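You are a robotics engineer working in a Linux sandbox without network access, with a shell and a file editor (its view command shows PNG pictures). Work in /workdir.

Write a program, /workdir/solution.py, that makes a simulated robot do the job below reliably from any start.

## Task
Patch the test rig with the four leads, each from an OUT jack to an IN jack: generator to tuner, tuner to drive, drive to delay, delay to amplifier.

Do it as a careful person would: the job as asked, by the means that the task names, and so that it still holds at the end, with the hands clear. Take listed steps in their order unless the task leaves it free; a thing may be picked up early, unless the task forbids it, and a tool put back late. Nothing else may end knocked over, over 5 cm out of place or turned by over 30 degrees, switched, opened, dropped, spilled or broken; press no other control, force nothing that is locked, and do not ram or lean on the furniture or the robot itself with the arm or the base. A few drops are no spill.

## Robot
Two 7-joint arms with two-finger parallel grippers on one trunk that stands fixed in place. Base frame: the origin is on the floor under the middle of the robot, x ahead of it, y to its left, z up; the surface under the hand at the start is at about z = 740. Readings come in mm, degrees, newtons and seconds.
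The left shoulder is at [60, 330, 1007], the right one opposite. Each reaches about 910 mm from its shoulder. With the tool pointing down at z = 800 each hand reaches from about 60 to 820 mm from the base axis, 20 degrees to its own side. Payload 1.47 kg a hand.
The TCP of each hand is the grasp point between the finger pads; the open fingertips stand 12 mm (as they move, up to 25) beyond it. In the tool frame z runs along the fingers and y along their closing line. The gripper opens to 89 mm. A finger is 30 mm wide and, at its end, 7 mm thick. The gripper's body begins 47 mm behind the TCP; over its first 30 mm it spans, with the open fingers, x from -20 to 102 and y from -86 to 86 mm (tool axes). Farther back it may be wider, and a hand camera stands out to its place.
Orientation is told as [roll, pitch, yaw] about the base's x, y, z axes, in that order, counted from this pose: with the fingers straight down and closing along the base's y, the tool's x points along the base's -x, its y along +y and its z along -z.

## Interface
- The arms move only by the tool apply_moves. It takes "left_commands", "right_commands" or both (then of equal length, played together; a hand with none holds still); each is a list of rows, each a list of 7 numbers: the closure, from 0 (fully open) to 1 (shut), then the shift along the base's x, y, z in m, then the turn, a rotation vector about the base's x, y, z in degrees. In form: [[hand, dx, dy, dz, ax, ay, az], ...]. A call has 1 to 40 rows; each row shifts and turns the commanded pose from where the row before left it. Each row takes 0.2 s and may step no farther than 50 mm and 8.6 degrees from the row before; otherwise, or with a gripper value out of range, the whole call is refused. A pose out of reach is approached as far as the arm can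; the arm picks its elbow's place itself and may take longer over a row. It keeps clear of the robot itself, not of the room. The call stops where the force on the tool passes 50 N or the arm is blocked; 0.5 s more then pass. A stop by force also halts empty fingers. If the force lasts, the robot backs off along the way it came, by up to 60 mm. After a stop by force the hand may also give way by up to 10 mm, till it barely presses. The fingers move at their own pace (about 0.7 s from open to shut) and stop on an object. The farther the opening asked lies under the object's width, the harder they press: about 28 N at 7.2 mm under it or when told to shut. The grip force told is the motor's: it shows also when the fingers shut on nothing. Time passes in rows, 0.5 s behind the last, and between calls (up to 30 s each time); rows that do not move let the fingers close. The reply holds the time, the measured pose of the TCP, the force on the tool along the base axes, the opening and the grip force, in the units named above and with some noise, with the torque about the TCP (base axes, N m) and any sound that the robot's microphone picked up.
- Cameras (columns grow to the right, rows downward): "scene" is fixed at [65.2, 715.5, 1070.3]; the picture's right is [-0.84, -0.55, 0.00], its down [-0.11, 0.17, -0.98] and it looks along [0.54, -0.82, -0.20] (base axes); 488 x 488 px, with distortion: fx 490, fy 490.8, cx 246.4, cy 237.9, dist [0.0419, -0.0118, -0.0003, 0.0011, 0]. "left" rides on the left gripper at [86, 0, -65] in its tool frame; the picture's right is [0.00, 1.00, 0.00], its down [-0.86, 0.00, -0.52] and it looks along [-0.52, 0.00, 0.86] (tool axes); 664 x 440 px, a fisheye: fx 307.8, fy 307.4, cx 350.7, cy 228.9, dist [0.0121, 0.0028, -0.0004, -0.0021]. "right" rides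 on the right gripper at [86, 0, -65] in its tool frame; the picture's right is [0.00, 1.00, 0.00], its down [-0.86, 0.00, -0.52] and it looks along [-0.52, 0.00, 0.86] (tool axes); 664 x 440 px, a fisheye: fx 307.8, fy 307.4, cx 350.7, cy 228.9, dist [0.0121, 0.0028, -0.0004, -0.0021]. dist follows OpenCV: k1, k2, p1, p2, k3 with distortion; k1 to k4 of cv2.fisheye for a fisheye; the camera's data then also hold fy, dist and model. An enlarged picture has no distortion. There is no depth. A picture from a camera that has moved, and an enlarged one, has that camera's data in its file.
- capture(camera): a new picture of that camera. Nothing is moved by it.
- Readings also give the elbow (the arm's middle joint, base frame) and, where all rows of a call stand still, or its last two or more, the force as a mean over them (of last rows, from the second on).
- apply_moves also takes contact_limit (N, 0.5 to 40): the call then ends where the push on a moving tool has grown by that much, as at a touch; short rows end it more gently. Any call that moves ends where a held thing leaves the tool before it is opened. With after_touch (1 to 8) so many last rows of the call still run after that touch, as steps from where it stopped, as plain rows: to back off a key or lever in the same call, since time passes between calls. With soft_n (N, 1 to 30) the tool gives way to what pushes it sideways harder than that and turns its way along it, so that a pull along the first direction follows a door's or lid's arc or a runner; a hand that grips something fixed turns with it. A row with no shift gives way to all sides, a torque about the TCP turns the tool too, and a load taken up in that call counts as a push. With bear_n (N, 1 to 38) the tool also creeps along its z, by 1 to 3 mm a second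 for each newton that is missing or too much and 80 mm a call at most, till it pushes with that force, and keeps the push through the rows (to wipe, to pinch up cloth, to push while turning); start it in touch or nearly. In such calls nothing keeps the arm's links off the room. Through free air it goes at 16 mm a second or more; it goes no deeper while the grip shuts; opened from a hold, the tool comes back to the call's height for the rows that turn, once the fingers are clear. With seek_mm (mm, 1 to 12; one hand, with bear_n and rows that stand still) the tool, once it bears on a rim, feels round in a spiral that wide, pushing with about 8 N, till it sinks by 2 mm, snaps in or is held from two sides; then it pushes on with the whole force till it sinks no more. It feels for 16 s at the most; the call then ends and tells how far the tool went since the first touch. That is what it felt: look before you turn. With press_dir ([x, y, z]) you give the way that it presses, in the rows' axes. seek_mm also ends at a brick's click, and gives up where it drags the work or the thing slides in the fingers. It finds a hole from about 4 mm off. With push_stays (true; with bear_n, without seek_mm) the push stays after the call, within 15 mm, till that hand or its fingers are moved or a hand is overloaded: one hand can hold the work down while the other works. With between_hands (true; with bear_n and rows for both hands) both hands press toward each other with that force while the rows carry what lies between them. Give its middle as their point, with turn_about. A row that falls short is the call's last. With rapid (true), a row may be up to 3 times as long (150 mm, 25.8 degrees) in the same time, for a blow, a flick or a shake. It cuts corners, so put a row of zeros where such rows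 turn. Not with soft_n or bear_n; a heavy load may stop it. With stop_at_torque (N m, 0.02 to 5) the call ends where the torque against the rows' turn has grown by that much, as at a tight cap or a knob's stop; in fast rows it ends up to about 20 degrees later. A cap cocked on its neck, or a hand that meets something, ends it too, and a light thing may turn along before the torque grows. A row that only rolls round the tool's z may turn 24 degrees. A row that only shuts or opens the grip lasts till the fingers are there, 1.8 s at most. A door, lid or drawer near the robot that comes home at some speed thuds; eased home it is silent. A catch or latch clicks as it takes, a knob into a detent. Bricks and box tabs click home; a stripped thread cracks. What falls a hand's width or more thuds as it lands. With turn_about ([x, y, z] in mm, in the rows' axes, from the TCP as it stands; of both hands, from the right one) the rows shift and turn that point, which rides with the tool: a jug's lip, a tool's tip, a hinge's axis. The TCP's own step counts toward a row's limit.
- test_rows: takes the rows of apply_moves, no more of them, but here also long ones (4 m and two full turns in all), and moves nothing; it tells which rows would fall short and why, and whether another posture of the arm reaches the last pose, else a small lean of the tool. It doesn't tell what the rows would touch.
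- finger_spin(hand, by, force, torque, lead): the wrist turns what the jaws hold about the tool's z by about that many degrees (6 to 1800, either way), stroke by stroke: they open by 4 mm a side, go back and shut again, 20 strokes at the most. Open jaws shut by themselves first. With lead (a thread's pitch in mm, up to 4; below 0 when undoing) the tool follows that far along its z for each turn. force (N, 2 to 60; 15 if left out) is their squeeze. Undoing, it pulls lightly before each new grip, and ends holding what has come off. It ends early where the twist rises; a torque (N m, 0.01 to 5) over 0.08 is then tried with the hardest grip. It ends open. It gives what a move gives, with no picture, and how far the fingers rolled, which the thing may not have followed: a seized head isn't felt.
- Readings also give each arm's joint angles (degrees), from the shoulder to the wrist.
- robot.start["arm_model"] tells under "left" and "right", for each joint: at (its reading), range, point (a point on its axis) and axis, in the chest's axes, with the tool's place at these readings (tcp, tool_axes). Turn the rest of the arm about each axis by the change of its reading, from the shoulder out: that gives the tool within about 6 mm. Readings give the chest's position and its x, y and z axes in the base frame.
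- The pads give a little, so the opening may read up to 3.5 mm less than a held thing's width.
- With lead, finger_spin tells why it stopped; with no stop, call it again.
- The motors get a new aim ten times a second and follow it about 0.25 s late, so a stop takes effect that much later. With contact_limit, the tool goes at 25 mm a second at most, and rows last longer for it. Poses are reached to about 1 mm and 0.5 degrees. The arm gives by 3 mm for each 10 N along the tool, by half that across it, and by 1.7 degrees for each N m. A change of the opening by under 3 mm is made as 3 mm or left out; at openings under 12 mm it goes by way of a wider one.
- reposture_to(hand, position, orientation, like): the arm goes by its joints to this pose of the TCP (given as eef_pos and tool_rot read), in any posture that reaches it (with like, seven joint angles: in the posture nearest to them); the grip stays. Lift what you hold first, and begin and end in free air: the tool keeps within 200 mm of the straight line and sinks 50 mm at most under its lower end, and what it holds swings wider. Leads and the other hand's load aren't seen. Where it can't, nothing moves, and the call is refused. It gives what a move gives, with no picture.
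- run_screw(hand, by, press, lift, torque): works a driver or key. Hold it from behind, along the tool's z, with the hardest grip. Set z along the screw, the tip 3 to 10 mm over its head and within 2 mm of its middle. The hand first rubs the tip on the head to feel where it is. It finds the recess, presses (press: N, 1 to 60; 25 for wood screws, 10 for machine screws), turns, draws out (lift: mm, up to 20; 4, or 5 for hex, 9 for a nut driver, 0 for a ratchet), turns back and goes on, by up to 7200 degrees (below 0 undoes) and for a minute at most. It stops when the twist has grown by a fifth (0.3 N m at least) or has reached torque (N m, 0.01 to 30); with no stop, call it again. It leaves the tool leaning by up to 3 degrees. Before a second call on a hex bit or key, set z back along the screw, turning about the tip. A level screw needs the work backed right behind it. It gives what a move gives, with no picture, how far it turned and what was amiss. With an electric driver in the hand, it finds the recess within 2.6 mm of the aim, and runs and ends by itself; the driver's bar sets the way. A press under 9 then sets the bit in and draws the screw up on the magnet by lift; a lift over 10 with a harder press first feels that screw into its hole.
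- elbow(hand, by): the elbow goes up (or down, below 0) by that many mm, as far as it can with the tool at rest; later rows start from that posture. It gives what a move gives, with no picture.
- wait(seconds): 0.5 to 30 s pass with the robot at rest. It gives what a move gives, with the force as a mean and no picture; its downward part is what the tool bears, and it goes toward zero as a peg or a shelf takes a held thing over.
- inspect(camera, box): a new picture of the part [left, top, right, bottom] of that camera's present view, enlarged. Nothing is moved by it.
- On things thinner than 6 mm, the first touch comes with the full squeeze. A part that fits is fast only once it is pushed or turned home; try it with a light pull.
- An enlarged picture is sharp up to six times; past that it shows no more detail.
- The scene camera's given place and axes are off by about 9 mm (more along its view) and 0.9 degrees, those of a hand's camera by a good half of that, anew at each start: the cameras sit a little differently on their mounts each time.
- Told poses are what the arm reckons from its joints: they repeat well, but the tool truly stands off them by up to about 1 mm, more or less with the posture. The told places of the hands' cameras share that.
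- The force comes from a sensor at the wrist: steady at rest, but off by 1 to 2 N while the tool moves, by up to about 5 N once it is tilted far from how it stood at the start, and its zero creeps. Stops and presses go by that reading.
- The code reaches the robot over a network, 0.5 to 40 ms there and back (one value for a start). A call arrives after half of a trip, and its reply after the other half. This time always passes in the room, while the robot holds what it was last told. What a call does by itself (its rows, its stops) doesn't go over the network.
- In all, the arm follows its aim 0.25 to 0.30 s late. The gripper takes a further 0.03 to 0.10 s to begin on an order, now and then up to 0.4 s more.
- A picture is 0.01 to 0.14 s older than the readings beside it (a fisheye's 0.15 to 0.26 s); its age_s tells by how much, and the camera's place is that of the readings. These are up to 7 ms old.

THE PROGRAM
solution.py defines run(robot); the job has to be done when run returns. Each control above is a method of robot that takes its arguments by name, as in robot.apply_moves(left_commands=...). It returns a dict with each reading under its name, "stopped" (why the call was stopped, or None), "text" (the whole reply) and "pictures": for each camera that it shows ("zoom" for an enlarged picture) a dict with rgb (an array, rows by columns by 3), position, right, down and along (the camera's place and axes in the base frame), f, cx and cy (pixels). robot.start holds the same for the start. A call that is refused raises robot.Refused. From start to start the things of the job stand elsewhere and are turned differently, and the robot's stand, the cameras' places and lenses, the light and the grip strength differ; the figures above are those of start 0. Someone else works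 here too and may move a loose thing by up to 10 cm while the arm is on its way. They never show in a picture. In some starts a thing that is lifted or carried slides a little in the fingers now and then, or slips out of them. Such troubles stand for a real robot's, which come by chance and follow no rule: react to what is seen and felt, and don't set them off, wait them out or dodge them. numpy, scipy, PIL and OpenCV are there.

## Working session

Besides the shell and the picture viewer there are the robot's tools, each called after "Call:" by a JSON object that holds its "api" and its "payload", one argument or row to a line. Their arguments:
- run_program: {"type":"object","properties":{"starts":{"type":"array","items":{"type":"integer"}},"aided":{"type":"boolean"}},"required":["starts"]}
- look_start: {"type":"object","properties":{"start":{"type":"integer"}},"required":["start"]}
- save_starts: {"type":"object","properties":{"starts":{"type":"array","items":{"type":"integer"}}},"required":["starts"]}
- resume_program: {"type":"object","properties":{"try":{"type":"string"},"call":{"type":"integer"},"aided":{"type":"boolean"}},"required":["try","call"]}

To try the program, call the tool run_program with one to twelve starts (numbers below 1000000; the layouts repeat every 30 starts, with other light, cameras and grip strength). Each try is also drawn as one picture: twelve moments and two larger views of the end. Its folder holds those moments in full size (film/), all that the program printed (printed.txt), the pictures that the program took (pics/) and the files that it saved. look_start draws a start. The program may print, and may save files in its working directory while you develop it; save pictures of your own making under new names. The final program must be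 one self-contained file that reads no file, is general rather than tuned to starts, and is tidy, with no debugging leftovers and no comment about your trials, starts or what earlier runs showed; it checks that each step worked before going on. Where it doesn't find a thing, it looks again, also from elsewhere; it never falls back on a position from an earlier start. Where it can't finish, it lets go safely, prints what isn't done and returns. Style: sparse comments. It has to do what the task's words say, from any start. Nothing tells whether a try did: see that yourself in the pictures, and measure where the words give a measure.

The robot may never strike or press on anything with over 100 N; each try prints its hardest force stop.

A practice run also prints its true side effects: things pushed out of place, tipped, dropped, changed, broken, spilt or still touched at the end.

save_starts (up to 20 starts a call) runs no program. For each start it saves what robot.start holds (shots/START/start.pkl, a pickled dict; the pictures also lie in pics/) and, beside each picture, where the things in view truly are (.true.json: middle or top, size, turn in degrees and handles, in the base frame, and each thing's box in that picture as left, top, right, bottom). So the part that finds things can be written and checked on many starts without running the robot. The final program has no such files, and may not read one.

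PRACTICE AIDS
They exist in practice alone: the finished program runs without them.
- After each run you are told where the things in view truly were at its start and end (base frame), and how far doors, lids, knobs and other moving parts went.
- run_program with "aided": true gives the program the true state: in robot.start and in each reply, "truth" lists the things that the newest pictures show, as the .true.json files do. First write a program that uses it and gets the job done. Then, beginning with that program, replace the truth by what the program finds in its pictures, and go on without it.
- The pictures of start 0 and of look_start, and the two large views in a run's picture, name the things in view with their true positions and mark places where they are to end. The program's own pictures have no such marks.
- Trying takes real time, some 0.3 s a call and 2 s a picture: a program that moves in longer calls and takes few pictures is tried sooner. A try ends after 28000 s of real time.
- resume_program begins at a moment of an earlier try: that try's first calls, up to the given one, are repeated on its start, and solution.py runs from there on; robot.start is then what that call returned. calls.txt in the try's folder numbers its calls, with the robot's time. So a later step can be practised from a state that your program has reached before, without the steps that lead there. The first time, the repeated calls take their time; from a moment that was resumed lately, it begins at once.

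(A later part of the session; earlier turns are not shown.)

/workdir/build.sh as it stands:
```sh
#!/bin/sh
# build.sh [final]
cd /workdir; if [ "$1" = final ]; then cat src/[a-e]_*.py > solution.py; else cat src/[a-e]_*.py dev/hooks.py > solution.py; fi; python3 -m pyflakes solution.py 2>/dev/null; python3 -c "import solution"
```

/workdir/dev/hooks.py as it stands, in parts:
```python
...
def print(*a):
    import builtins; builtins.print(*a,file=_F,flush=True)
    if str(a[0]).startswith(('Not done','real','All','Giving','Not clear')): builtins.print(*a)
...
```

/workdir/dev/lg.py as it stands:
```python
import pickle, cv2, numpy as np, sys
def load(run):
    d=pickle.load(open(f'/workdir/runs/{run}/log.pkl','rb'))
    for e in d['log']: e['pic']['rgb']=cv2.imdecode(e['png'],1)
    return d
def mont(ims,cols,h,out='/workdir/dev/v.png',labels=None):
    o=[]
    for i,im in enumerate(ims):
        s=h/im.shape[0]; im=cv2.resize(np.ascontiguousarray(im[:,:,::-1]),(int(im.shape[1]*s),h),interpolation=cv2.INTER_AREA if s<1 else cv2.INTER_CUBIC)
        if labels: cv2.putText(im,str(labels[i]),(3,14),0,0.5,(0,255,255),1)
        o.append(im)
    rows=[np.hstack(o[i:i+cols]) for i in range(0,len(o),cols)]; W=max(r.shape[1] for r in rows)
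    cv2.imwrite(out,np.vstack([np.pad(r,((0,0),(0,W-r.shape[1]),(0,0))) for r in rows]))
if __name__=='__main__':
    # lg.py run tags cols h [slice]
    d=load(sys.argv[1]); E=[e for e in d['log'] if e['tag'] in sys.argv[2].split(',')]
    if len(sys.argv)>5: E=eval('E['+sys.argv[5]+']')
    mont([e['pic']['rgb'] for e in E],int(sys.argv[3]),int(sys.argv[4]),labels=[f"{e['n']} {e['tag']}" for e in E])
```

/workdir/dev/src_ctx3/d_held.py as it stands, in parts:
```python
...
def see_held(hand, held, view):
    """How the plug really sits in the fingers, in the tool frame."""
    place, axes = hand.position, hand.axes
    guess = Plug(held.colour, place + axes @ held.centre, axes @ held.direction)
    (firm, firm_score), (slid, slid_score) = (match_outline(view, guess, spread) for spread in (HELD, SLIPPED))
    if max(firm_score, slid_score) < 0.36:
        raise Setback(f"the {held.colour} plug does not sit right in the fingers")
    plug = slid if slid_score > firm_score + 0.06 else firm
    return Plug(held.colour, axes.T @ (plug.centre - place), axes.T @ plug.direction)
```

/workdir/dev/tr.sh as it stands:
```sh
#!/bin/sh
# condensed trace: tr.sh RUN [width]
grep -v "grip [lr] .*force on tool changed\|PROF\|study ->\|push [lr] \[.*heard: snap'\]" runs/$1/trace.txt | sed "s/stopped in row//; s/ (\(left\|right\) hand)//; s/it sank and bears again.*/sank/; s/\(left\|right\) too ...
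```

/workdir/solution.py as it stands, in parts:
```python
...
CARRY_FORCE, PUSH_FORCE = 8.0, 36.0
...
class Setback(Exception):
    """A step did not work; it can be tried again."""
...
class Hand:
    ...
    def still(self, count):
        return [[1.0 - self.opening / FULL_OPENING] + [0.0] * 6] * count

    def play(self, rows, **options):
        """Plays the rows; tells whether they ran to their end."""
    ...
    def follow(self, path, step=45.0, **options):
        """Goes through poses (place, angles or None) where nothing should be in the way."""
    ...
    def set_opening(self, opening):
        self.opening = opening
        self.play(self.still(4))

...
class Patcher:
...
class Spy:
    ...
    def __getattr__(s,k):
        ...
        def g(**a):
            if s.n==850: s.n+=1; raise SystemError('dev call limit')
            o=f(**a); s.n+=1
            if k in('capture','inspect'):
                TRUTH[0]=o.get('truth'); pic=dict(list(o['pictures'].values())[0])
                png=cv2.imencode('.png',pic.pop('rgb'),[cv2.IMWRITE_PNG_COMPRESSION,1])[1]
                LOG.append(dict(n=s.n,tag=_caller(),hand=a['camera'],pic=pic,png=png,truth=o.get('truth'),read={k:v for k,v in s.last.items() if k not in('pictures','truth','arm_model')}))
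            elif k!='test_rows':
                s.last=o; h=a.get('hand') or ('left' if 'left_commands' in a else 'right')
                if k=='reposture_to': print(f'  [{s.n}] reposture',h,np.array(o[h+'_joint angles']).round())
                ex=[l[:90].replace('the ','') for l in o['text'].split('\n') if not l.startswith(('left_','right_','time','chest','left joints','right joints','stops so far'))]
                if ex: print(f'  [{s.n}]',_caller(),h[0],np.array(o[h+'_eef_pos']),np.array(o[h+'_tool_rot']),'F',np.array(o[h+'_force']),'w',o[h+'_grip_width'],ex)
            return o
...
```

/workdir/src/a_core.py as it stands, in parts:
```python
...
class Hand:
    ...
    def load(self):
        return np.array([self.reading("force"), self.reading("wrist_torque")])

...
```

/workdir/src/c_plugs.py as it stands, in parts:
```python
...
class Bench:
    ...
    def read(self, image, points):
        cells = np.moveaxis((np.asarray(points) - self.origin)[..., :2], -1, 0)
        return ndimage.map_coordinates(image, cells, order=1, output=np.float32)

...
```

```bash
cd /workdir && sh dev/tr.sh 029_start57 200 | grep -v "nominal\|choose" | head -50; python3 dev/lg.py 029_start57 study 4 330 ":12"
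```

```text
[5] overview -> g[ 678 -179]y-70r40
[10] carry r green[ 679.6 -176.]y-67 along -175 G[553.8 -39.2 742.3]y-79o14 lift 0.0 to G[537.9 39.2 742.3]y-79o0
 [24] reposture right [ -89. 48. 113. 106. -43. 95. -151.]
[29] overview -> g[ 660 -134]y-15r0
[34] carry r green[ 654.1 -122.2]y-27 along -129 G[539.6 -62.6 742.3]y-43o14 lift 0.0 to G[481.2 -7.9 742.3]y-43o0
[52] overview -> g[ 562 -101]y-60r19
[91] push r depth 31.2 snap [ -0.3 -11.5 -0.3] n 22 peak 25 side 4 snapat ['31.2'] back [-11.5 4.2 -4. ] F [-2.6 -0.2 -0.2] 
[97] gap r delay IN@-87 -> 0.2
[100] gap r amplifier IN@-208 -> -0.0
[102] gap r delay OUT@-126 -> 0.1
[104] gap r delay IN@-87 -> -0.2
[106] gap r tuner OUT@-19 -> 0.0
[109] gap l tuner IN@21 -> -0.5
[111] gap l drive OUT@90 -> 0.7
[113] gap l drive IN@130 -> 1.3
[115] gap l generator OUT@220 -> 0.8
All four leads are patched.
real 283 calls 116
```

View /workdir/dev/v.png

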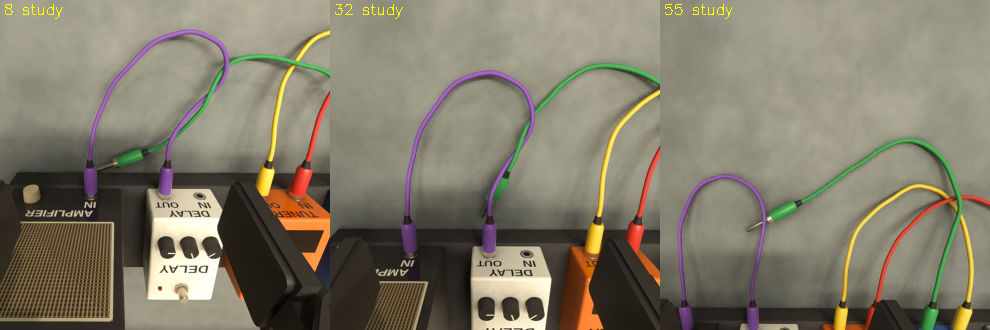

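```bash
cd /workdir && python3 - <<'E'
import pickle,glob,numpy as np,re
np.set_printoptions(precision=0,suppress=True,linewidth=200)
for p in sorted(glob.glob('runs/0[12]*/log.pkl')):
    run=p.split('/')[1]
    if run[:3] not in('014','016','017','020','024'): continue
    d=pickle.load(open(p,'rb')); last={}
    out=[]
    for e in d['log']:
        for t in e['truth'] or []:
            if 'lead' in t['name'] or 'brace' in t['name']:
                if 'brace' in t['name']: continue
                c=np.array(t['centre'])
                if t['name'] in last and np.linalg.norm(c-last[t['name']][0])>25 and last[t['name']][2] not in('take_plug','take_cable','insert') and e['n']-last[t['name']][1]<12: out.append((t['name'],last[t['name']][1:],e['n'],e['tag'],c-last[t['name']][0]))
                last[t['name']]=(c,e['n'],e['tag'])
    tr=open(f'runs/{run}/trace.txt').read()
    print(run,out,'slips',len(re.findall('held thing left',tr)),'notright',tr.count('sit right'),'nosnap',tr.count('NOSNAP'),'thud',tr.count('thud'))
E
```

```text
014_start12 [('purple patch lead', (37, 'pick'), 44, 'insert', array([46., 33., 13.])), ('purple patch lead', (63, 'pick'), 70, 'insert', array([ 24., -21.,   8.])), ('yellow patch lead', (88, 'pick'), 95, 'insert', array([ 12., -72.,  14.])), ('red patch lead', (139, 'pick'), 146, 'insert', array([103., -78.,  13.])), ('red patch lead', (165, 'pick'), 172, 'insert', array([31., 96., 10.])), ('green patch lead', (193, 'pick'), 200, 'insert', array([13., 90., 12.]))] slips 0 notright 0 nosnap 0 thud 0
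014_start15 [('red patch lead', (37, 'pick'), 43, 'insert', array([  9., -28.,  -1.])), ('yellow patch lead', (37, 'pick'), 43, 'insert', array([ 22., -29.,  12.])), ('red patch lead', (208, 'pick'), 215, 'insert', array([ 18., -42.,   9.])), ('yellow patch lead', (208, 'pick'), 215, 'insert', array([  9., -23.,   6.])), ('red patch lead', (233, 'pick'), 239, 'insert', array([25., 28., 16.])), ('green patch lead', (259, 'pick'), 266, 'insert', array([44., 96., 13.])), ('purple patch lead', (311, 'pick'), 318, 'insert', array([ 53., 147.,  13.]))] slips 0 notright 0 nosnap 0 thud 0
014_start3 [('purple patch lead', (37, 'pick'), 44, 'insert', array([ 88., -79.,  14.])), ('purple patch lead', (65, 'draw_clear'), 75, 'overview', array([-15.,  47.,   0.])), ('purple patch lead', (86, 'draw_clear'), 96, 'overview', array([51., 18.,  5.])), ('yellow patch lead', (125, 'pick'), 132, 'insert', array([ 29., -63.,  13.])), ('yellow patch lead', (151, 'pick'), 157, 'insert', array([14., 37.,  6.])), ('red patch lead', (176, 'pick'), 183, 'insert', array([  20., -124.,   11.])), ('green patch lead', (321, 'draw_clear'), 332, 'overview', array([-22., -50.,   1.])), ('green patch lead', (340, 'pick'), 348, 'insert', array([ 32., 124.,  13.])), ('purple patch lead', (369, 'pick'), 376, 'insert', array([30., 32., 24.])), ('red patch lead', (428, 'draw_clear'), 439, 'overview', array([-22.,  38.,   0.])), ('red patch lead', (447, 'pick'), 454, 'insert', array([58., 92., 15.]))] slips 1 notright 0 nosnap 0 thud 0
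014_start5 [('yellow patch lead', (37, 'pick'), 43, 'insert', array([21., 18., 12.])), ('yellow patch lead', (61, 'pick'), 68, 'insert', array([22., 57., 13.])), ('red patch lead', (87, 'pick'), 94, 'insert', array([  38., -149.,   12.])), ('red patch lead', (113, 'pick'), 119, 'insert', array([ 6., 25., 12.])), ('green patch lead', (142, 'pick'), 149, 'insert', array([28., 86., 13.])), ('green patch lead', (169, 'pick'), 176, 'insert', array([ 15., -20.,  12.])), ('purple patch lead', (195, 'pick'), 202, 'insert', array([20., 78., 13.])), ('purple patch lead', (221, 'pick'), 228, 'insert', array([ 3., 24., 10.]))] slips 0 notright 0 nosnap 0 thud 0
016_start31 [] slips 0 notright 0 nosnap 0 thud 0
016_start33 [] slips 0 notright 0 nosnap 37 thud 0
016_start34 [] slips 0 notright 0 nosnap 132 thud 0
017_start32 [] slips 0 notright 0 nosnap 0 thud 0
017_start36 [] slips 0 notright 0 nosnap 1 thud 0
017_start37 [] slips 0 notright 0 nosnap 0 thud 0
017_start38 [] slips 0 notright 0 nosnap 0 thud 0
017_start39 [] slips 0 notright 0 nosnap 0 thud 0
017_start40 [] slips 0 notright 0 nosnap 1 thud 0
020_start32 [] slips 0 notright 0 nosnap 0 thud 0
020_start41 [] slips 0 notright 0 nosnap 0 thud 0
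020_start43 [] slips 0 notright 0 nosnap 0 thud 0
020_start44 [] slips 0 notright 0 nosnap 0 thud 0
020_start46 [] slips 0 notright 0 nosnap 0 thud 0
020_start47 [] slips 0 notright 0 nosnap 0 thud 0
024_start48 [] slips 0 notright 0 nosnap 0 thud 0
024_start49 [] slips 0 notright 0 nosnap 0 thud 0
024_start50 [] slips 0 notright 0 nosnap 0 thud 0
024_start51 [] slips 0 notright 0 nosnap 0 thud 0
024_start52 [] slips 0 notright 0 nosnap 0 thud 0
024_start53 [] slips 0 notright 0 nosnap 0 thud 1
024_start54 [] slips 0 notright 0 nosnap 0 thud 0
024_start55 [] slips 0 notright 0 nosnap 0 thud 0
024_start56 [] slips 0 notright 0 nosnap 0 thud 0
024_start57 [] slips 1 notright 0 nosnap 1 thud 0
024_start58 [] slips 0 notright 0 nosnap 0 thud 0
024_start59 [] slips 0 notright 0 nosnap 0 thud 0
```

```bash
cd /workdir && python3 - <<'E'
p='src/d_held.py'; s=open(p).read()
s=s.replace("    if max(firm_score, slid_score) < 0.36:","    if hand.width < 10 or max(firm_score, slid_score) < 0.36:")
open(p,'w').write(s)
E
cat > dev/stress.py <<'E'

# ---- dev stress: lets the plug fall on some carries ----
_route=Patcher.route; _RS=[None,0]
def _r(s,hand,held,jack,drawn):
    path=_route(s,hand,held,jack,drawn)
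    if _RS[0] is None: _RS[0]=np.random.default_rng(int(abs(SPY[0].start['left_eef_pos'][0])*10))
    if _RS[1]<4 and _RS[0].random()<0.4:
        _RS[1]+=1; k=_RS[0].choice([2,2,3]); t=_RS[0].uniform(0.3,1)
        a,b=path[k-1],path[k]; A=hand.angles if a[1] is None else np.array(a[1])
        hand.follow(path[:k]+[(a[0]+t*(b[0]-a[0]),A+t*(np.array(b[1])-A))],5,contact_limit=CARRY_FORCE)
        hand.set_opening(24); hand.play(hand.still(4)); hand.set_opening(0)
        print('DROPPED at',hand.position,hand.width)
        raise Setback('test drop')
    return path
Patcher.route=_r
E
./build.sh; sed -i 's/s.n==850/s.n==1100/' solution.py; cat dev/stress.py >> solution.py
```

```text
(no output)
```

Call:
{"api": "run_program", "payload": {
  "starts": [60,65,72,75,62,74,87,83],
  "aided": true
}}

```text
start 60: the program ran to its end; ended at 928 s after 534 calls; force stops 0; side effects: none; picture: runs/030_start60/film.png
truly, at the start (base frame, mm): red patch lead middle [519.0, 227.0, 743.0]; red plug middle [640.0, 202.0, 747.0], turned -118.0 degrees; red plug middle [607.0, 140.0, 747.0], turned -118.0 degrees; yellow patch lead middle [485.0, 40.0, 743.0]; yellow plug middle [604.0, 74.0, 747.0], turned -90.0 degrees; yellow plug middle [604.0, 4.0, 747.0], turned -90.0 degrees; green patch lead middle [515.0, -131.0, 743.0]; green plug middle [625.0, -75.0, 747.0], turned -80.0 degrees; green plug middle [637.0, -144.0, 747.0], turned -79.0 degrees; purple patch lead middle [484.0, -276.0, 743.0]; purple plug middle [583.0, -203.0, 747.0], turned -70.0 degrees; purple plug middle [608.0, -268.0, 747.0], turned -70.0 degrees; cedar brace middle [520.0, 341.0, 745.0], turned 0.0 degrees
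truly, at the end (base frame, mm): red patch lead middle [585.0, 120.0, 768.0]; red plug middle [692.0, 220.0, 788.0], turned -90.0 degrees; red plug middle [692.0, 22.0, 788.0], turned -90.0 degrees; yellow patch lead middle [580.0, 55.0, 764.0]; yellow plug middle [692.0, 130.0, 788.0], turned -90.0 degrees; yellow plug middle [692.0, -18.0, 788.0], turned -90.0 degrees; green patch lead middle [581.0, 4.0, 768.0]; green plug middle [692.0, 90.0, 788.0], turned -90.0 degrees; green plug middle [692.0, -86.0, 788.0], turned -90.0 degrees; purple patch lead middle [577.0, -165.0, 765.0]; purple plug middle [692.0, -126.0, 788.0], turned -90.0 degrees; purple plug middle [692.0, -208.0, 788.0], turned -90.0 degrees; cedar brace middle [520.0, 383.0, 745.0], turned 0.0 degrees; cedar brace middle [520.0, 341.0, 745.0], turned 0.0 degrees; finger brace middle [520.0, 425.0, 746.0], turned 0.0 degrees; finger brace middle [520.0, 465.0, 746.0], turned 0.0 degrees
All four leads are patched.
real 1004 calls 534

start 65: the program ran to its end; ended at 949 s after 557 calls; force stops 0; side effects: none; picture: runs/030_start65/film.png
truly, at the start (base frame, mm): red patch lead middle [492.0, 247.0, 743.0]; red plug middle [615.0, 245.0, 747.0], turned -107.0 degrees; red plug middle [594.0, 178.0, 747.0], turned -107.0 degrees; yellow patch lead middle [477.0, -39.0, 743.0]; yellow plug middle [539.0, 60.0, 747.0], turned -53.0 degrees; yellow plug middle [602.0, 7.0, 747.0], turned -55.0 degrees; green patch lead middle [491.0, -68.0, 746.0]; green plug middle [624.0, -103.0, 747.0], turned -112.0 degrees; green plug middle [570.0, -132.0, 747.0], turned -106.0 degrees; purple patch lead middle [506.0, -264.0, 743.0]; purple plug middle [625.0, -235.0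, 747.0], turned -93.0 degrees; purple plug middle [622.0, -305.0, 747.0], turned -93.0 degrees; cedar brace middle [520.0, 341.0, 745.0], turned 0.0 degrees; cedar brace middle [520.0, 383.0, 745.0], turned 0.0 degrees; cedar brace middle [600.0, 341.0, 745.0], turned 0.0 degrees; cedar brace middle [600.0, 383.0, 745.0], turned 0.0 degrees
truly, at the end (base frame, mm): red patch lead middle [585.0, 120.0, 767.0]; red plug middle [692.0, 220.0, 788.0], turned -90.0 degrees; red plug middle [692.0, 22.0, 788.0], turned -90.0 degrees; yellow patch lead middle [580.0, 55.0, 764.0]; yellow plug middle [692.0, 130.0, 788.0], turned -90.0 degrees; yellow plug middle [692.0, -18.0, 788.0], turned -90.0 degrees; green patch lead middle [581.0, 3.0, 768.0]; green plug middle [692.0, 90.0, 788.0], turned -90.0 degrees; green plug middle [692.0, -86.0, 788.0], turned -90.0 degrees; purple patch lead middle [577.0, -166.0, 765.0]; purple plug middle [692.0, -126.0, 788.0], turned -90.0 degrees; purple plug middle [692.0, -208.0, 788.0], turned -90.0 degrees; cedar brace middle [520.0, 383.0, 745.0], turned 0.0 degrees; cedar brace middle [520.0, 341.0, 745.0], turned 0.0 degrees; finger brace middle [520.0, 425.0, 746.0], turned 0.0 degrees; finger brace middle [520.0, 465.0, 746.0], turned 0.0 degrees
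All four leads are patched.
real 1078 calls 557

start 72: the program ran to its end; ended at 1279 s after 743 calls; force stops 0; side effects: yellow patch is still touched; picture: runs/030_start72/film.png
truly, at the start (base frame, mm): red patch lead middle [391.0, 101.0, 743.0]; red plug middle [511.0, 129.0, 747.0], turned -93.0 degrees; red plug middle [507.0, 60.0, 747.0], turned -93.0 degrees; yellow patch lead middle [517.0, 111.0, 745.0]; yellow plug middle [638.0, 128.0, 747.0], turned -97.0 degrees; yellow plug middle [630.0, 58.0, 747.0], turned -97.0 degrees; green patch lead middle [522.0, -72.0, 743.0]; green plug middle [642.0, -42.0, 747.0], turned -92.0 degrees; green plug middle [639.0, -112.0, 747.0], turned -92.0 degrees; purple patch lead middle [451.0, -174.0, 743.0]; purple plug middle [569.0, -211.0, 747.0], turned -124.0 degrees; purple plug middle [530.0, -269.0, 747.0], turned -124.0 degrees; cedar brace middle [520.0, 341.0, 745.0], turned 0.0 degrees; cedar brace middle [520.0, 383.0, 745.0], turned 0.0 degrees; cedar brace middle [600.0, 341.0, 745.0], turned 0.0 degrees; cedar brace middle [600.0, 383.0, 745.0], turned 0.0 degrees
truly, at the end (base frame, mm): red patch lead middle [586.0, 126.0, 765.0]; red plug middle [692.0, 220.0, 788.0], turned -90.0 degrees; red plug middle [692.0, 22.0, 788.0], turned -90.0 degrees; yellow patch lead middle [598.0, 68.0, 839.0]; yellow plug middle [691.0, 130.0, 788.0], turned -90.0 degrees; yellow plug middle [691.0, -18.0, 788.0], turned -90.0 degrees; green patch lead middle [486.0, -60.0, 743.0]; green plug middle [563.0, 35.0, 747.0], turned -68.0 degrees; green plug middle [632.0, -102.0, 747.0], turned -97.0 degrees; purple patch lead middle [577.0, -166.0, 765.0]; purple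 plug middle [692.0, -126.0, 788.0], turned -90.0 degrees; purple plug middle [692.0, -208.0, 788.0], turned -90.0 degrees; cedar brace middle [600.0, 341.0, 745.0], turned 0.0 degrees; cedar brace middle [520.0, 341.0, 745.0], turned 0.0 degrees; cedar brace middle [600.0, 383.0, 745.0], turned 0.0 degrees; cedar brace middle [520.0, 383.0, 745.0], turned 0.0 degrees
Not clear: the left hand cannot rise
Not done: drive to delay
real 1687 calls 743

start 75: the program ran to its end; ended at 1049 s after 588 calls; force stops 0; side effects: none; picture: runs/030_start75/film.png
truly, at the start (base frame, mm): red patch lead middle [476.0, 64.0, 746.0]; red plug middle [588.0, 119.0, 747.0], turned -84.0 degrees; red plug middle [594.0, 49.0, 747.0], turned -77.0 degrees; yellow patch lead middle [507.0, -32.0, 744.0]; yellow plug middle [626.0, -15.0, 747.0], turned -98.0 degrees; yellow plug middle [623.0, -82.0, 747.0], turned -96.0 degrees; green patch lead middle [473.0, -176.0, 743.0]; green plug middle [596.0, -173.0, 747.0], turned -105.0 degrees; green plug middle [578.0, -241.0, 747.0], turned -105.0 degrees; purple patch lead middle [455.0, -408.0, 743.0]; purple plug middle [537.0, -315.0, 747.0], turned -58.0 degrees; purple plug middle [574.0, -374.0, 747.0], turned -58.0 degrees; cedar brace middle [520.0, 241.0, 745.0], turned 0.0 degrees; cedar brace middle [520.0, 283.0, 745.0], turned 0.0 degrees; cedar brace middle [600.0, 241.0, 745.0], turned 0.0 degrees; finger brace middle [520.0, 325.0, 746.0], turned 0.0 degrees
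truly, at the end (base frame, mm): red patch lead middle [585.0, 18.0, 768.0]; red plug middle [692.0, 120.0, 788.0], turned -90.0 degrees; red plug middle [692.0, -78.0, 788.0], turned -90.0 degrees; yellow patch lead middle [591.0, -68.0, 767.0]; yellow plug middle [692.0, 30.0, 788.0], turned -90.0 degrees; yellow plug middle [692.0, -118.0, 788.0], turned -90.0 degrees; green patch lead middle [581.0, -96.0, 770.0]; green plug middle [692.0, -10.0, 788.0], turned -90.0 degrees; green plug middle [692.0, -186.0, 788.0], turned -90.0 degrees; purple patch lead middle [577.0, -265.0, 765.0]; purple plug middle [692.0, -226.0, 788.0], turned -90.0 degrees; purple plug middle [692.0, -308.0, 788.0], turned -90.0 degrees; finger brace middle [520.0, 365.0, 746.0], turned 0.0 degrees; finger brace middle [520.0, 405.0, 746.0], turned 0.0 degrees; finger brace middle [520.0, 325.0, 746.0], turned 0.0 degrees; cedar brace middle [520.0, 283.0, 745.0], turned 0.0 degrees
All four leads are patched.
real 1256 calls 588

start 62: the program ran to its end; ended at 1108 s after 630 calls; force stops 0; side effects: none; picture: runs/030_start62/film.png
truly, at the start (base frame, mm): red patch lead middle [491.0, 61.0, 743.0]; red plug middle [604.0, 108.0, 747.0], turned -84.0 degrees; red plug middle [612.0, 39.0, 747.0], turned -84.0 degrees; yellow patch lead middle [507.0, -101.0, 743.0]; yellow plug middle [616.0, -43.0, 747.0], turned -78.0 degrees; yellow plug middle [630.0, -111.0, 747.0], turned -78.0 degrees; green patch lead middle [479.0, -200.0, 743.0]; green plug middle [598.0, -165.0, 747.0], turned -90.0 degrees; green plug middle [598.0, -235.0, 747.0], turned -90.0 degrees; purple patch lead middle [425.0, -369.0, 743.0]; purple plug middle [506.0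, -277.0, 747.0], turned -57.0 degrees; purple plug middle [543.0, -335.0, 747.0], turned -57.0 degrees; cedar brace middle [520.0, 241.0, 745.0], turned 0.0 degrees; cedar brace middle [520.0, 283.0, 745.0], turned 0.0 degrees; cedar brace middle [600.0, 241.0, 745.0], turned 0.0 degrees; finger brace middle [520.0, 325.0, 746.0], turned 0.0 degrees
truly, at the end (base frame, mm): red patch lead middle [585.0, 20.0, 767.0]; red plug middle [692.0, 120.0, 788.0], turned -90.0 degrees; red plug middle [692.0, -78.0, 788.0], turned -90.0 degrees; yellow patch lead middle [580.0, -45.0, 764.0]; yellow plug middle [692.0, 30.0, 788.0], turned -90.0 degrees; yellow plug middle [692.0, -118.0, 788.0], turned -90.0 degrees; green patch lead middle [581.0, -96.0, 768.0]; green plug middle [692.0, -10.0, 788.0], turned -90.0 degrees; green plug middle [692.0, -186.0, 788.0], turned -90.0 degrees; purple patch lead middle [577.0, -266.0, 765.0]; purple plug middle [692.0, -226.0, 788.0], turned -90.0 degrees; purple plug middle [692.0, -308.0, 788.0], turned -90.0 degrees; finger brace middle [520.0, 365.0, 746.0], turned 0.0 degrees; finger brace middle [520.0, 405.0, 746.0], turned 0.0 degrees; finger brace middle [520.0, 325.0, 746.0], turned 0.0 degrees; cedar brace middle [520.0, 283.0, 745.0], turned 0.0 degrees
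All four leads are patched.
real 1246 calls 630

start 74: the program ran to its end; ended at 1087 s after 674 calls; force stops 142, the hardest at 89 N; side effects: none; picture: runs/030_start74/film.png
truly, at the start (base frame, mm): red patch lead middle [485.0, 157.0, 745.0]; red plug middle [596.0, 216.0, 747.0], turned -79.0 degrees; red plug middle [606.0, 145.0, 747.0], turned -79.0 degrees; yellow patch lead middle [505.0, 65.0, 744.0]; yellow plug middle [629.0, 66.0, 747.0], turned -104.0 degrees; yellow plug middle [610.0, -1.0, 747.0], turned -106.0 degrees; green patch lead middle [465.0, -73.0, 743.0]; green plug middle [587.0, -58.0, 747.0], turned -99.0 degrees; green plug middle [576.0, -127.0, 747.0], turned -99.0 degrees; purple patch lead middle [479.0, -203.0, 743.0]; purple plug middle [600.0, -181.0, 747.0], turned -96.0 degrees; purple plug middle [593.0, -251.0, 747.0], turned -96.0 degrees; cedar brace middle [520.0, 341.0, 745.0], turned 0.0 degrees
truly, at the end (base frame, mm): red patch lead middle [586.0, 116.0, 780.0]; red plug middle [692.0, 220.0, 788.0], turned -90.0 degrees; red plug middle [692.0, 22.0, 788.0], turned -90.0 degrees; yellow patch lead middle [608.0, 78.0, 779.0]; yellow plug middle [692.0, 130.0, 788.0], turned 91.0 degrees; yellow plug middle [688.0, -18.0, 788.0], turned 90.0 degrees; green patch lead middle [547.0, -72.0, 756.0]; green plug middle [606.0, 20.0, 781.0], turned -59.0 degrees; green plug middle [692.0, -86.0, 788.0], turned -90.0 degrees; purple patch lead middle [497.0, -173.0, 743.0]; purple plug middle [630.0, -147.0, 747.0], turned -93.0 degrees; purple plug middle [594.0, -251.0, 747.0], turned -107.0 degrees; cedar brace middle [520.0, 383.0, 745.0], turned 0.0 degrees; cedar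 brace middle [520.0, 341.0, 745.0], turned 0.0 degrees; finger brace middle [520.0, 425.0, 746.0], turned 0.0 degrees; finger brace middle [520.0, 465.0, 746.0], turned 0.0 degrees
Not done: drive to delay, delay to amplifier
real 1790 calls 674

start 87: the program ran to its end; ended at 1080 s after 608 calls; force stops 0; side effects: none; picture: runs/030_start87/film.png
truly, at the start (base frame, mm): red patch lead middle [465.0, 163.0, 743.0]; red plug middle [553.0, 250.0, 747.0], turned -62.0 degrees; red plug middle [586.0, 188.0, 747.0], turned -62.0 degrees; yellow patch lead middle [481.0, 36.0, 743.0]; yellow plug middle [582.0, 107.0, 747.0], turned -71.0 degrees; yellow plug middle [605.0, 40.0, 747.0], turned -71.0 degrees; green patch lead middle [514.0, -135.0, 744.0]; green plug middle [634.0, -106.0, 747.0], turned -93.0 degrees; green plug middle [630.0, -174.0, 747.0], turned -94.0 degrees; purple patch lead middle [472.0, -223.0, 745.0]; purple plug middle [591.0, -236.0, 747.0], turned -115.0 degrees; purple plug middle [569.0, -303.0, 747.0], turned -111.0 degrees; cedar brace middle [520.0, 341.0, 745.0], turned 0.0 degrees; cedar brace middle [520.0, 383.0, 745.0], turned 0.0 degrees; cedar brace middle [600.0, 341.0, 745.0], turned 0.0 degrees; cedar brace middle [600.0, 383.0, 745.0], turned 0.0 degrees
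truly, at the end (base frame, mm): red patch lead middle [585.0, 120.0, 768.0]; red plug middle [692.0, 220.0, 788.0], turned -90.0 degrees; red plug middle [692.0, 22.0, 788.0], turned -90.0 degrees; yellow patch lead middle [580.0, 58.0, 764.0]; yellow plug middle [692.0, 130.0, 788.0], turned -90.0 degrees; yellow plug middle [692.0, -18.0, 788.0], turned -90.0 degrees; green patch lead middle [583.0, -9.0, 769.0]; green plug middle [692.0, 90.0, 788.0], turned -89.0 degrees; green plug middle [692.0, -86.0, 788.0], turned -90.0 degrees; purple patch lead middle [583.0, -139.0, 771.0]; purple plug middle [692.0, -126.0, 788.0], turned -90.0 degrees; purple plug middle [692.0, -208.0, 788.0], turned -90.0 degrees; cedar brace middle [520.0, 383.0, 745.0], turned 0.0 degrees; cedar brace middle [520.0, 341.0, 745.0], turned 0.0 degrees; finger brace middle [520.0, 425.0, 746.0], turned 0.0 degrees; finger brace middle [520.0, 465.0, 746.0], turned 0.0 degrees
All four leads are patched.
real 1303 calls 608

start 83: the program ran to its end; ended at 1384 s after 789 calls; force stops 4, the hardest at 77 N; side effects: none; picture: runs/030_start83/film.png
truly, at the start (base frame, mm): red patch lead middle [415.0, 277.0, 743.0]; red plug middle [532.0, 316.0, 747.0], turned -88.0 degrees; red plug middle [535.0, 246.0, 747.0], turned -88.0 degrees; yellow patch lead middle [471.0, 103.0, 746.0]; yellow plug middle [580.0, 167.0, 747.0], turned -78.0 degrees; yellow plug middle [591.0, 97.0, 747.0], turned -73.0 degrees; green patch lead middle [487.0, 9.0, 744.0]; green plug middle [604.0, 29.0, 747.0], turned -98.0 degrees; green plug middle [605.0, -35.0, 747.0], turned -95.0 degrees; purple patch lead middle [507.0, -137.0, 743.0]; purple plug middle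 [619.0, -86.0, 747.0], turned -82.0 degrees; purple plug middle [629.0, -155.0, 747.0], turned -82.0 degrees
truly, at the end (base frame, mm): red patch lead middle [585.0, 222.0, 766.0]; red plug middle [692.0, 320.0, 788.0], turned -90.0 degrees; red plug middle [692.0, 122.0, 788.0], turned -90.0 degrees; yellow patch lead middle [578.0, 164.0, 777.0]; yellow plug middle [692.0, 230.0, 788.0], turned -90.0 degrees; yellow plug middle [692.0, 82.0, 788.0], turned -90.0 degrees; green patch lead middle [579.0, 102.0, 775.0]; green plug middle [692.0, 190.0, 788.0], turned -90.0 degrees; green plug middle [692.0, 14.0, 788.0], turned -90.0 degrees; purple patch lead middle [577.0, -65.0, 765.0]; purple plug middle [692.0, -26.0, 788.0], turned -90.0 degrees; purple plug middle [692.0, -108.0, 788.0], turned -90.0 degrees; cedar brace middle [520.0, 441.0, 745.0], turned 0.0 degrees; cedar brace middle [520.0, 483.0, 745.0], turned 0.0 degrees; cedar brace middle [600.0, 441.0, 745.0], turned 0.0 degrees; cedar brace middle [600.0, 483.0, 745.0], turned 0.0 degrees
All four leads are patched.
real 1711 calls 789
```

```bash
cd /workdir && sh dev/tr.sh 030_start74 210 | grep -v "nominal\|choose" | sed -n '8,60p'
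```

```text
 [72] insert l [646.5 21.6 806.9] [ 0.2 -10.3 0.1] F [-0.3 -0.2 -0.5] w 14.0 [' 8: TOUCH
[102] push l depth 28.0 snap [ 0.1 -10.5 0.2] n 29 peak 16 side 4 snapat ['27.3'] back [-8.2 -2.8 -2.6] F [-2.4 -0.2 0.3] 
[108] gap l tuner IN@21 -> 2.7
[114] overview -> p[ 592 -253]y-10r40 p[ 600 -182]y-5r40 g[ 574 -129]y-10r40 g[586 -58]y-5r40 y[628 -26]y-30r16 y[641 30]y20r0 r[584 199]y50r40
 [128] insert l [647.8 220. 807.4] [ 0.1 -10.5 0.1] F [ 0.1 -0.2 -0.2] w 14.0 [' 8: TOUCH
[155] push l depth 27.3 snap [ 0.3 -11.5 0.4] n 26 peak 26 side 4 snapat ['27.2'] back [-11.7 -3.4 -5.3] F [-2.2 1.4 0.5] 
[161] gap l generator OUT@219 -> 2.6
[167] overview -> p[ 592 -252]y-5r40 p[ 598 -184]y-5r40 g[ 574 -129]y-10r40 g[586 -61]y-10r40 y[613 -24]y-55r30 y[648 31]y0r6
 [179] set_opening r [ 607.2 -140.2 846. ] [ -0.3 -10.1 -2. ] F [ 0.8 0.2 -0.8] w 23.8 ['heard: thud']
DROPPED at [ 607.2 -140.2 846. ] 0.0
Trying again: test drop
[191] overview -> p[ 591 -254]y-20r40 p[ 628 -148]y0r9 g[ 574 -130]y-10r13 g[584 -59]y-5r40 y[613 -24]y-55r30 y[646 28]y0r3
[233] push r depth 31.0 snap [ -0.2 -10.3 -0.4] n 26 peak 25 side 4 snapat ['30.4'] back [-12.9 5.5 -4.9] F [-1.9 -1.2 0.6] 
[239] gap r tuner OUT@-19 -> 0.2
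[245] overview -> p[ 591 -253]y-20r40 p[ 628 -150]y-5r10 g[ 574 -129]y-10r13 g[584 -58]y-5r40 y[667 11]y-20r0
[249] carry l yellow[665.8 10.]y-13 along -143 G[522.9 24.7 742.3]y-33o14 lift 0.0 to G[455.7 68.1 742.3]y-33o0
 [256] carry l [483.5 51.5 775.3] [ 0.3 -0.6 -33. ] F [ 3.1 -1.4 0.3] w 3.6 [' 15: TOUCH
Trying again: the left hand did not get to [456. 68. 773.]: 15: the force on the tool changed by as much as was asked; the commanded pose now lies on the row's line, as far along as the tool got
 [261] let_go l [485. 50.5 874.2] [ 0.2 -0.5 -33.2] F [ 5.3 -3.6 -2.6] w 39.6 [' 18: TOUCH
 [263] let_go l [485.5 50.1 878.9] [ 0. -1.1 -33.5] F [ 7.1 -4.7 -3.7] w 51.5 [' 2: TOUCH
 [265] park l [494.4 81.3 903.8] [ -1.7 -3.1 -31.2] F [0.3 1.6 1.1] w 76.7 [' 3: force on tool passed its limit at 68 N (readings']
 [266] reposture left [ -89. 48. 113. 106. -43. 95. -151.]
[271] overview -> p[ 591 -253]y-20r40 p[ 628 -150]y-5r10 g[ 574 -129]y-10r13 g[584 -58]y-5r40 y[656 37]y-5r12
[275] carry l yellow[653.5 37.6]y-8 along -139 G[519.4 83.2 742.3]y-2o14 lift 0.0 to G[439.5 86.6 742.3]y-2o0
 [282] carry l [503.3 80.6 775.8] [-0.1 -0.4 -2.5] F [ 3.1 -2.4 0.4] w 3.2 [' 8: TOUCH
Trying again: the left hand did not get to [439. 87. 773.]: 8: the force on the tool changed by as much as was asked; the commanded pose now lies on the row's line, as far along as the tool got
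 [287] let_go l [504.5 82.7 877.4] [-0.3 -0.5 -2.1] F [ 4.7 -1.8 -3. ] w 40.3 [' 18: TOUCH
 [289] park l [520.7 117.6 900.1] [-1.5 -2.5 -0.5] F [ 16.8 -14.9 -12.8] w 54.0 [' 3: force on tool passed its limit at 77 N (readings']
 [290] reposture left [ -49. 43. 85. 113. -47. 66. -126.]
 [290] park l [536.7 135. 912.3] [-2.4 -3.5 -0.4] F [ 25.2 -29.1 -23.8] w 55.4 ['stopped: force on tool passed its limit at 75 N (readings are from']
 [291] park l [539.6 136. 911.8] [-2.3 -4.4 0.3] F [ 17.7 -21.3 -19. ] w 67.3 [' 2: force on tool passed its limit at 61 N (readings']
 [292] reposture left [ -49. 42. 85. 113. -48. 65. -126.]
 [292] park l [545.7 140.3 913.6] [-2. -4.8 0.8] F [ 16.9 -22.2 -19.4] w 69.5 ['stopped: force on tool passed its limit at 58 N (readings are from']
 [296] overview l [546.6 126.9 922.6] [-1.5 -0.9 0.5] F [ 16.5 -20.9 -19.8] w 54.4 [' 2: force on tool passed its limit at 78 N (readings']
Trying again: the left hand did not get to [ 540. 140. 1000.]: 2: the force on the tool passed its limit at 78 N (the readings are from after the stop); the commanded pose is now the measured one
 [297] park l [547.8 131.1 921.5] [-2.6 -3. 0.7] F [ 16.9 -21.5 -20.1] w 54.7 [' 2: force on tool passed its limit at 59 N (readings']
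 [298] reposture left [ -48. 42. 84. 110. -46. 67. -127.]
 [298] park l [549.9 137.4 921.4] [-2.7 -3.2 0.6] F [ 18.6 -25.1 -22.3] w 63.4 ['stopped: force on tool passed its limit at 65 N (readings are from']
 [299] park l [548.5 136. 920.3] [-3. -3.7 0.4] F [ 20.5 -25.5 -22.5] w 55.1 [' 2: force on tool passed its limit at 72 N (readings']
 [300] reposture left [ -49. 43. 84. 111. -47. 66. -127.]
 [300] park l [549.9 136.1 918.7] [-3.4 -4. 0.2] F [ 17.3 -23.2 -20.4] w 54.7 ['stopped: force on tool passed its limit at 58 N (readings are from']
 [304] overview l [546.4 125.6 926.3] [-2.1 -0.4 0.3] F [ 15.4 -21. -22.2] w 58.0 [' 3: force on tool passed its limit at 75 N (readings']
Trying again: the left hand did not get to [ 540. 140. 1000.]: 3: the force on the tool passed its limit at 75 N (the readings are from after the stop); the commanded pose is now the measured one
 [305] park l [547.3 130. 923.5] [-2.7 -1. 0.4] F [ 18.2 -22.9 -22.1] w 54.4 [' 2: force on tool passed its limit at 72 N (readings']
 [306] reposture left [ -46. 43. 83. 108. -45. 69. -129.]
 [306] park l [552.2 133.6 921.9] [-3.2 -1.7 0.2] F [ 15.7 -21.6 -19.8] w 54.4 ['stopped: force on tool passed its limit at 59 N (readings are from']
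 [307] park l [552.1 133.9 920.7] [-3.6 -2.6 0.4] F [ 14.6 -20.2 -18.3] w 54.4 [' 2: force on tool passed its limit at 57 N (readings']
 [308] reposture left [ -48. 43. 84. 109. -46. 67. -128.]
 [308] park l [554.3 137.3 920. ] [-4. -2.9 0.3] F [ 15. -22.1 -19.7] w 54.4 ['stopped: force on tool passed its limit at 60 N (readings are from']
 [312] overview l [551.7 129.2 929.6] [-3. 0.2 0.6] F [ 16.6 -20.1 -22.5] w 65.2 [' 3: force on tool passed its limit at 65 N (readings']
Trying again: the left hand did not get to [ 540. 140. 1000.]: 3: the force on the tool passed its limit at 65 N (the readings are from after the stop); the commanded pose is now the measured one
 [313] park l [551.4 130.1 925.8] [-3.4 -0.3 0.7] F [ 15.8 -20.6 -20.7] w 54.4 [' 2: force on tool passed its limit at 58 N (readings']
 [314] reposture left [ -46. 44. 83. 107. -44. 70. -129.]
```

View /workdir/runs/030_start74/film.png

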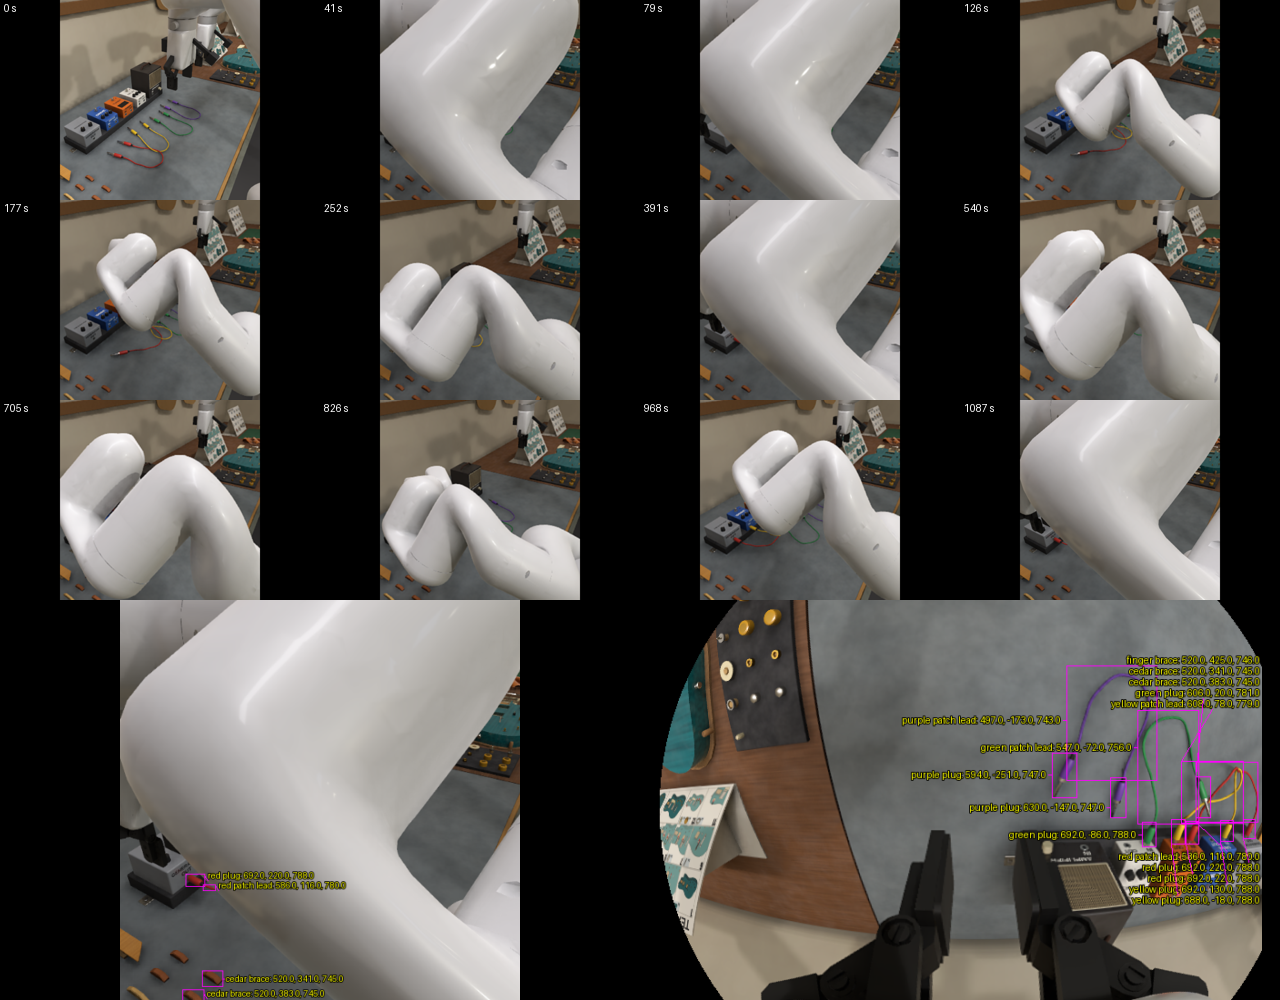

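```bash
cd /workdir && sh dev/tr.sh 030_start72 170 | grep -v "nominal\|choose\|overview ->\|gap \|depth .* snap" | sed -n '1,30p'; echo; sh dev/tr.sh 030_start83 170 | grep -v "nominal\|choose\|overview ->\|gap \|depth .* snap" | sed -n '1,45p'
```

```text
 [2] reposture right [ -89. 48. 113. 106. -43. 95. -151.]
 [4] reposture left [ -89. 48. 113. 106. -43. 95. -151.]
 [45] set_opening r [ 602.8 -142.7 847.1] [ 0.1 -9.9 -8.4] F [ 0.2 0.1 -0.4] w 23.7 ['heard: thud']
DROPPED at [ 602.8 -142.8 847.1] 0.0
Trying again: test drop
 [70] set_opening l [617.4 30.5 849.8] [ 0.1 -10.1 -1.2] F [ 0. 0.2 -0.9] w 23.7 ['heard: thud']
DROPPED at [617.4 30.5 849.9] 0.0
Trying again: test drop
DROPPED at [632.6 -18.1 815.6] 0.0
Trying again: test drop
[262] carry l red[509.4 57.]y-6 along -4 G[505.4 57.4]y-6o20 lift 0.0 to G[598.1 57.6]y-6o0
Trying again: something is under the fingers
[277] carry l red[510.8 48.9]y-45 along -8 G[505.1 54.6]y-45o20 lift 0.0 to G[547.3 137.2]y-30o0
 [356] set_opening l [599.5 140.2 849.6] [ 0.1 -10.2 3.6] F [-0.1 -0.1 0.2] w 23.7 ['heard: thud']
DROPPED at [599.5 140.2 849.6] 0.0
Trying again: test drop
[372] carry l yellow[609.2 140.3]y-11 along -16 G[593.6 143.5]y-11o20 lift 0.0 to G[598.6 143.6]y-11o0
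[444] carry l yellow[583.3 38.4]y-28 along -12 G[572.7 44.1]y-28o20 lift 4.8 to G[615.3 -15.8]y-28o0
 [452] insist l [616.2 -15.3 770.2] [ -0.2 -0.2 -27.8] F [-0.5 -0.5 1.8] w 14.1 [' 11: TOUCH
[537] press_home r tuner OUT@-17 4.5 -> None
[549] carry l green[642.7 28.8]y-4 along -57 G[585.9 32.9 742.3]y-8o14 lift 0.0 to G[541.1 39. 742.3]y-8o0
 [561] let_go l [545.6 42.4 855. ] [ 0.2 -0.8 -7.5] F [ 3.2 0.5 -0.1] w 39.3 [' 15: TOUCH
 [563] let_go l [551.1 46. 867.7] [ 0.3 -1.3 -7.3] F [ 5. 0. -2.] w 51.6 [' 5: TOUCH
 [565] let_go l [558.3 51.7 866.3] [ 0.6 -1.6 -6.6] F [ 6.9 -0.1 -3.6] w 81.3 [' 3: TOUCH
 [567] let_go l [562.2 54.3 866. ] [ 0.7 -1.9 -6.1] F [ 4.6 0. -2.2] w 88.5 [' 3: TOUCH
 [569] let_go l [566.2 57. 871.9] [ 0.8 -2.2 -5.6] F [ 5. -0.1 -3.2] w 88.5 [' 3: TOUCH
 [571] let_go l [569. 59.8 875.6] [ 1. -2.4 -5.2] F [ 5.2 -0.8 -3.8] w 87.9 [' 2: TOUCH
[582] carry l green[608.1 38.3]y9 along -32 G[576.6 33.1]y9o20 lift 0.0 to G[462.5 33.6]y9o0
 [589] carry l [532.2 29.1 795.6] [-0.3 -0.2 9. ] F [ 3.9 -0.4 0.6] w 14.1 [' 18: TOUCH
Trying again: the left hand did not get to [462. 34. 793.]: 18: the force on the tool changed by as much as was asked; the commanded pose now lies on the row's line, as f

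 [2] reposture right [ -89. 48. 113. 106. -43. 95. -151.]
 [4] reposture left [ -89. 48. 113. 106. -43. 95. -151.]
 [44] set_opening l [552. 199.3 847.5] [-0.1 -9.9 2. ] F [-0.1 0.1 0.1] w 23.8 ['heard: thud']
DROPPED at [552. 199.3 847.5] 0.0
Trying again: test drop
 [70] insert l [648.8 83.2 808. ] [ 0.1 -9.8 -0.3] F [-0.2 -0.1 -0.3] w 14.0 [' 12: TOUCH
[110] carry l yellow[601.8 194.2]y30 along -20 G[584.5 184.2]y30o20 lift 4.8 to G[607.2 160.2]y30o0
 [118] insist l [607.3 160.1 770.2] [-0.1 0.1 29.8] F [-0.4 0.4 0.5] w 13.7 [' 11: TOUCH
 [138] connect l [617.9 222. 847.9] [ 0. -10.1 1.8] F [-0.1 -0.4 -0.3] w 14.0 [' 32: TOUCH
Trying again: the left hand did not get to [631. 231. 809.]: 32: the force on the tool changed by as much as was asked; the commanded pose now lies on the row's line, as 
 [139] insist l [610.3 223.8 847.7] [ 0. -10.1 2. ] F [0.1 0.1 0. ] w 14.0 [' 3: TOUCH
 [140] insist l [610.4 224.1 847.5] [ 0. -10.1 2. ] F [ 0. 0. -0.5] w 14.0 [' 2: TOUCH
 [141] insist l [611. 222.3 774. ] [ -0.3 -10.3 1.9] F [0.8 0. 1.5] w 14.0 [' 27: TOUCH
 [163] set_opening l [618.2 188.1 847.4] [ -0.1 -10.2 -0.3] F [0. 0.2 0. ] w 23.8 ['heard: thud']
DROPPED at [618.2 188.1 847.4] 0.0
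Trying again: test drop
 [241] set_opening r [ 617.8 -109. 833.9] [ -0.1 -22.3 0.1] F [-0.4 -0.2 0. ] w 23.8 ['heard: thud']
DROPPED at [ 617.8 -109. 833.9] 0.0
Trying again: test drop
[309] carry l yellow[624.5 232.8]y16 along 4 G[628.3 233.9]y16o20 lift 0.0 to G[616.4 257.8]y15o0
 [338] set_opening l [612.3 235.9 847.5] [ 0. -9.8 9. ] F [-0.2 -0.5 -0.3] w 23.8 ['heard: thud']
DROPPED at [612.3 235.9 847.5] 0.0
Trying again: test drop
[452] carry l red[572.8 205.1]y6 along 4 G[576.7 205.5]y6o20 lift 4.8 to G[628.5 133.5]y6o0
Trying again: something is under the fingers
[467] carry l red[586.1 195.9]y-44 along 8 G[591.9 190.3]y-44o20 lift 0.0 to G[631.5 155.8]y-30o0
[536] carry l green[660.3 117.6]y-3 along -88 G[572.5 130.9 742.3]y-18o14 lift 0.0 to G[499.3 154.7 742.3]y-18o0
 [543] carry l [526.7 146.9 775.5] [ -0.2 -0.4 -17.8] F [ 2.3 -1.4 0.2] w 3.9 [' 15: TOUCH
Trying again: the left hand did not get to [499. 155. 773.]: 15: the force on the tool changed by as much as was asked; the commanded pose now lies on the row's line, as 
 [548] let_go l [530.2 149.2 838.6] [ 0. -0.7 -17.8] F [ 4.9 -0.8 -1.9] w 40.2 [' 12: TOUCH
 [550] let_go l [534.4 152.5 846.1] [ -0.1 -1.2 -17.6] F [ 4.3 -0.8 -2.4] w 50.3 [' 4: TOUCH
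 [552] let_go l [542.7 158.3 847.4] [ 0. -1.5 -17.1] F [ 8.4 -1.3 -5.4] w 80.3 [' 3: TOUCH
Trying again: the left hand cannot rise
 [554] let_go l [547.1 162.8 846.9] [ 0.1 -1.7 -17. ] F [ 5.9 -0.6 -3.9] w 88.9 [' 3: TOUCH
 [556] let_go l [548.2 163. 856.2] [ 0.1 -1.9 -16.8] F [ 0.2 -1. -0.7] w 90.5 [' 4: TOUCH
 [558] let_go l [553. 169.5 875.1] [ 1. -2.4 -15.5] F [ 4.1 0.8 -3.4] w 88.1 [' 5: TOUCH
[569] carry l green[618.1 132.]y-5 along -65 G[553. 139.4 742.3]y-12o14 lift 0.0 to G[500.6 150.9 742.3]y-12o0
 [576] carry l [523.6 147.1 777.4] [ -0.2 -0.6 -11.9] F [ 3. -1.7 -0.2] w 3.5 [' 11: TOUCH
Trying again: the left hand did not get to [501. 151. 773.]: 11: the force on the tool changed by as much as was asked; the commanded pose now lies on the row's line, as 
 [581] let_go l [530. 150. 810.] [ -0.2 -1.1 -11.8] F [ 4.3 -0.1 -1. ] w 38.2 [' 6: TOUCH
 [583] let_go l [535.2 153.9 822.1] [ -0.1 -1.4 -11.8] F [ 3.9 0.3 -1.6] w 49.9 [' 5: TOUCH
 [585] let_go l [542.6 157.7 826. ] [ -0.2 -1.8 -11. ] F [ 6.1 -1.1 -3.2] w 76.4 [' 3: TOUCH
Trying again: the left hand cannot rise
 [587] let_go l [545.5 158.4 829.4] [ -0.1 -2. -10.8] F [ 3.5 -1.3 -2.3] w 78.0 [' 3: TOUCH
 [589] let_go l [548.9 160.8 837.6] [ 0. -2. -10.5] F [ 4.9 -1.6 -3.3] w 77.6 [' 4: TOUCH
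```

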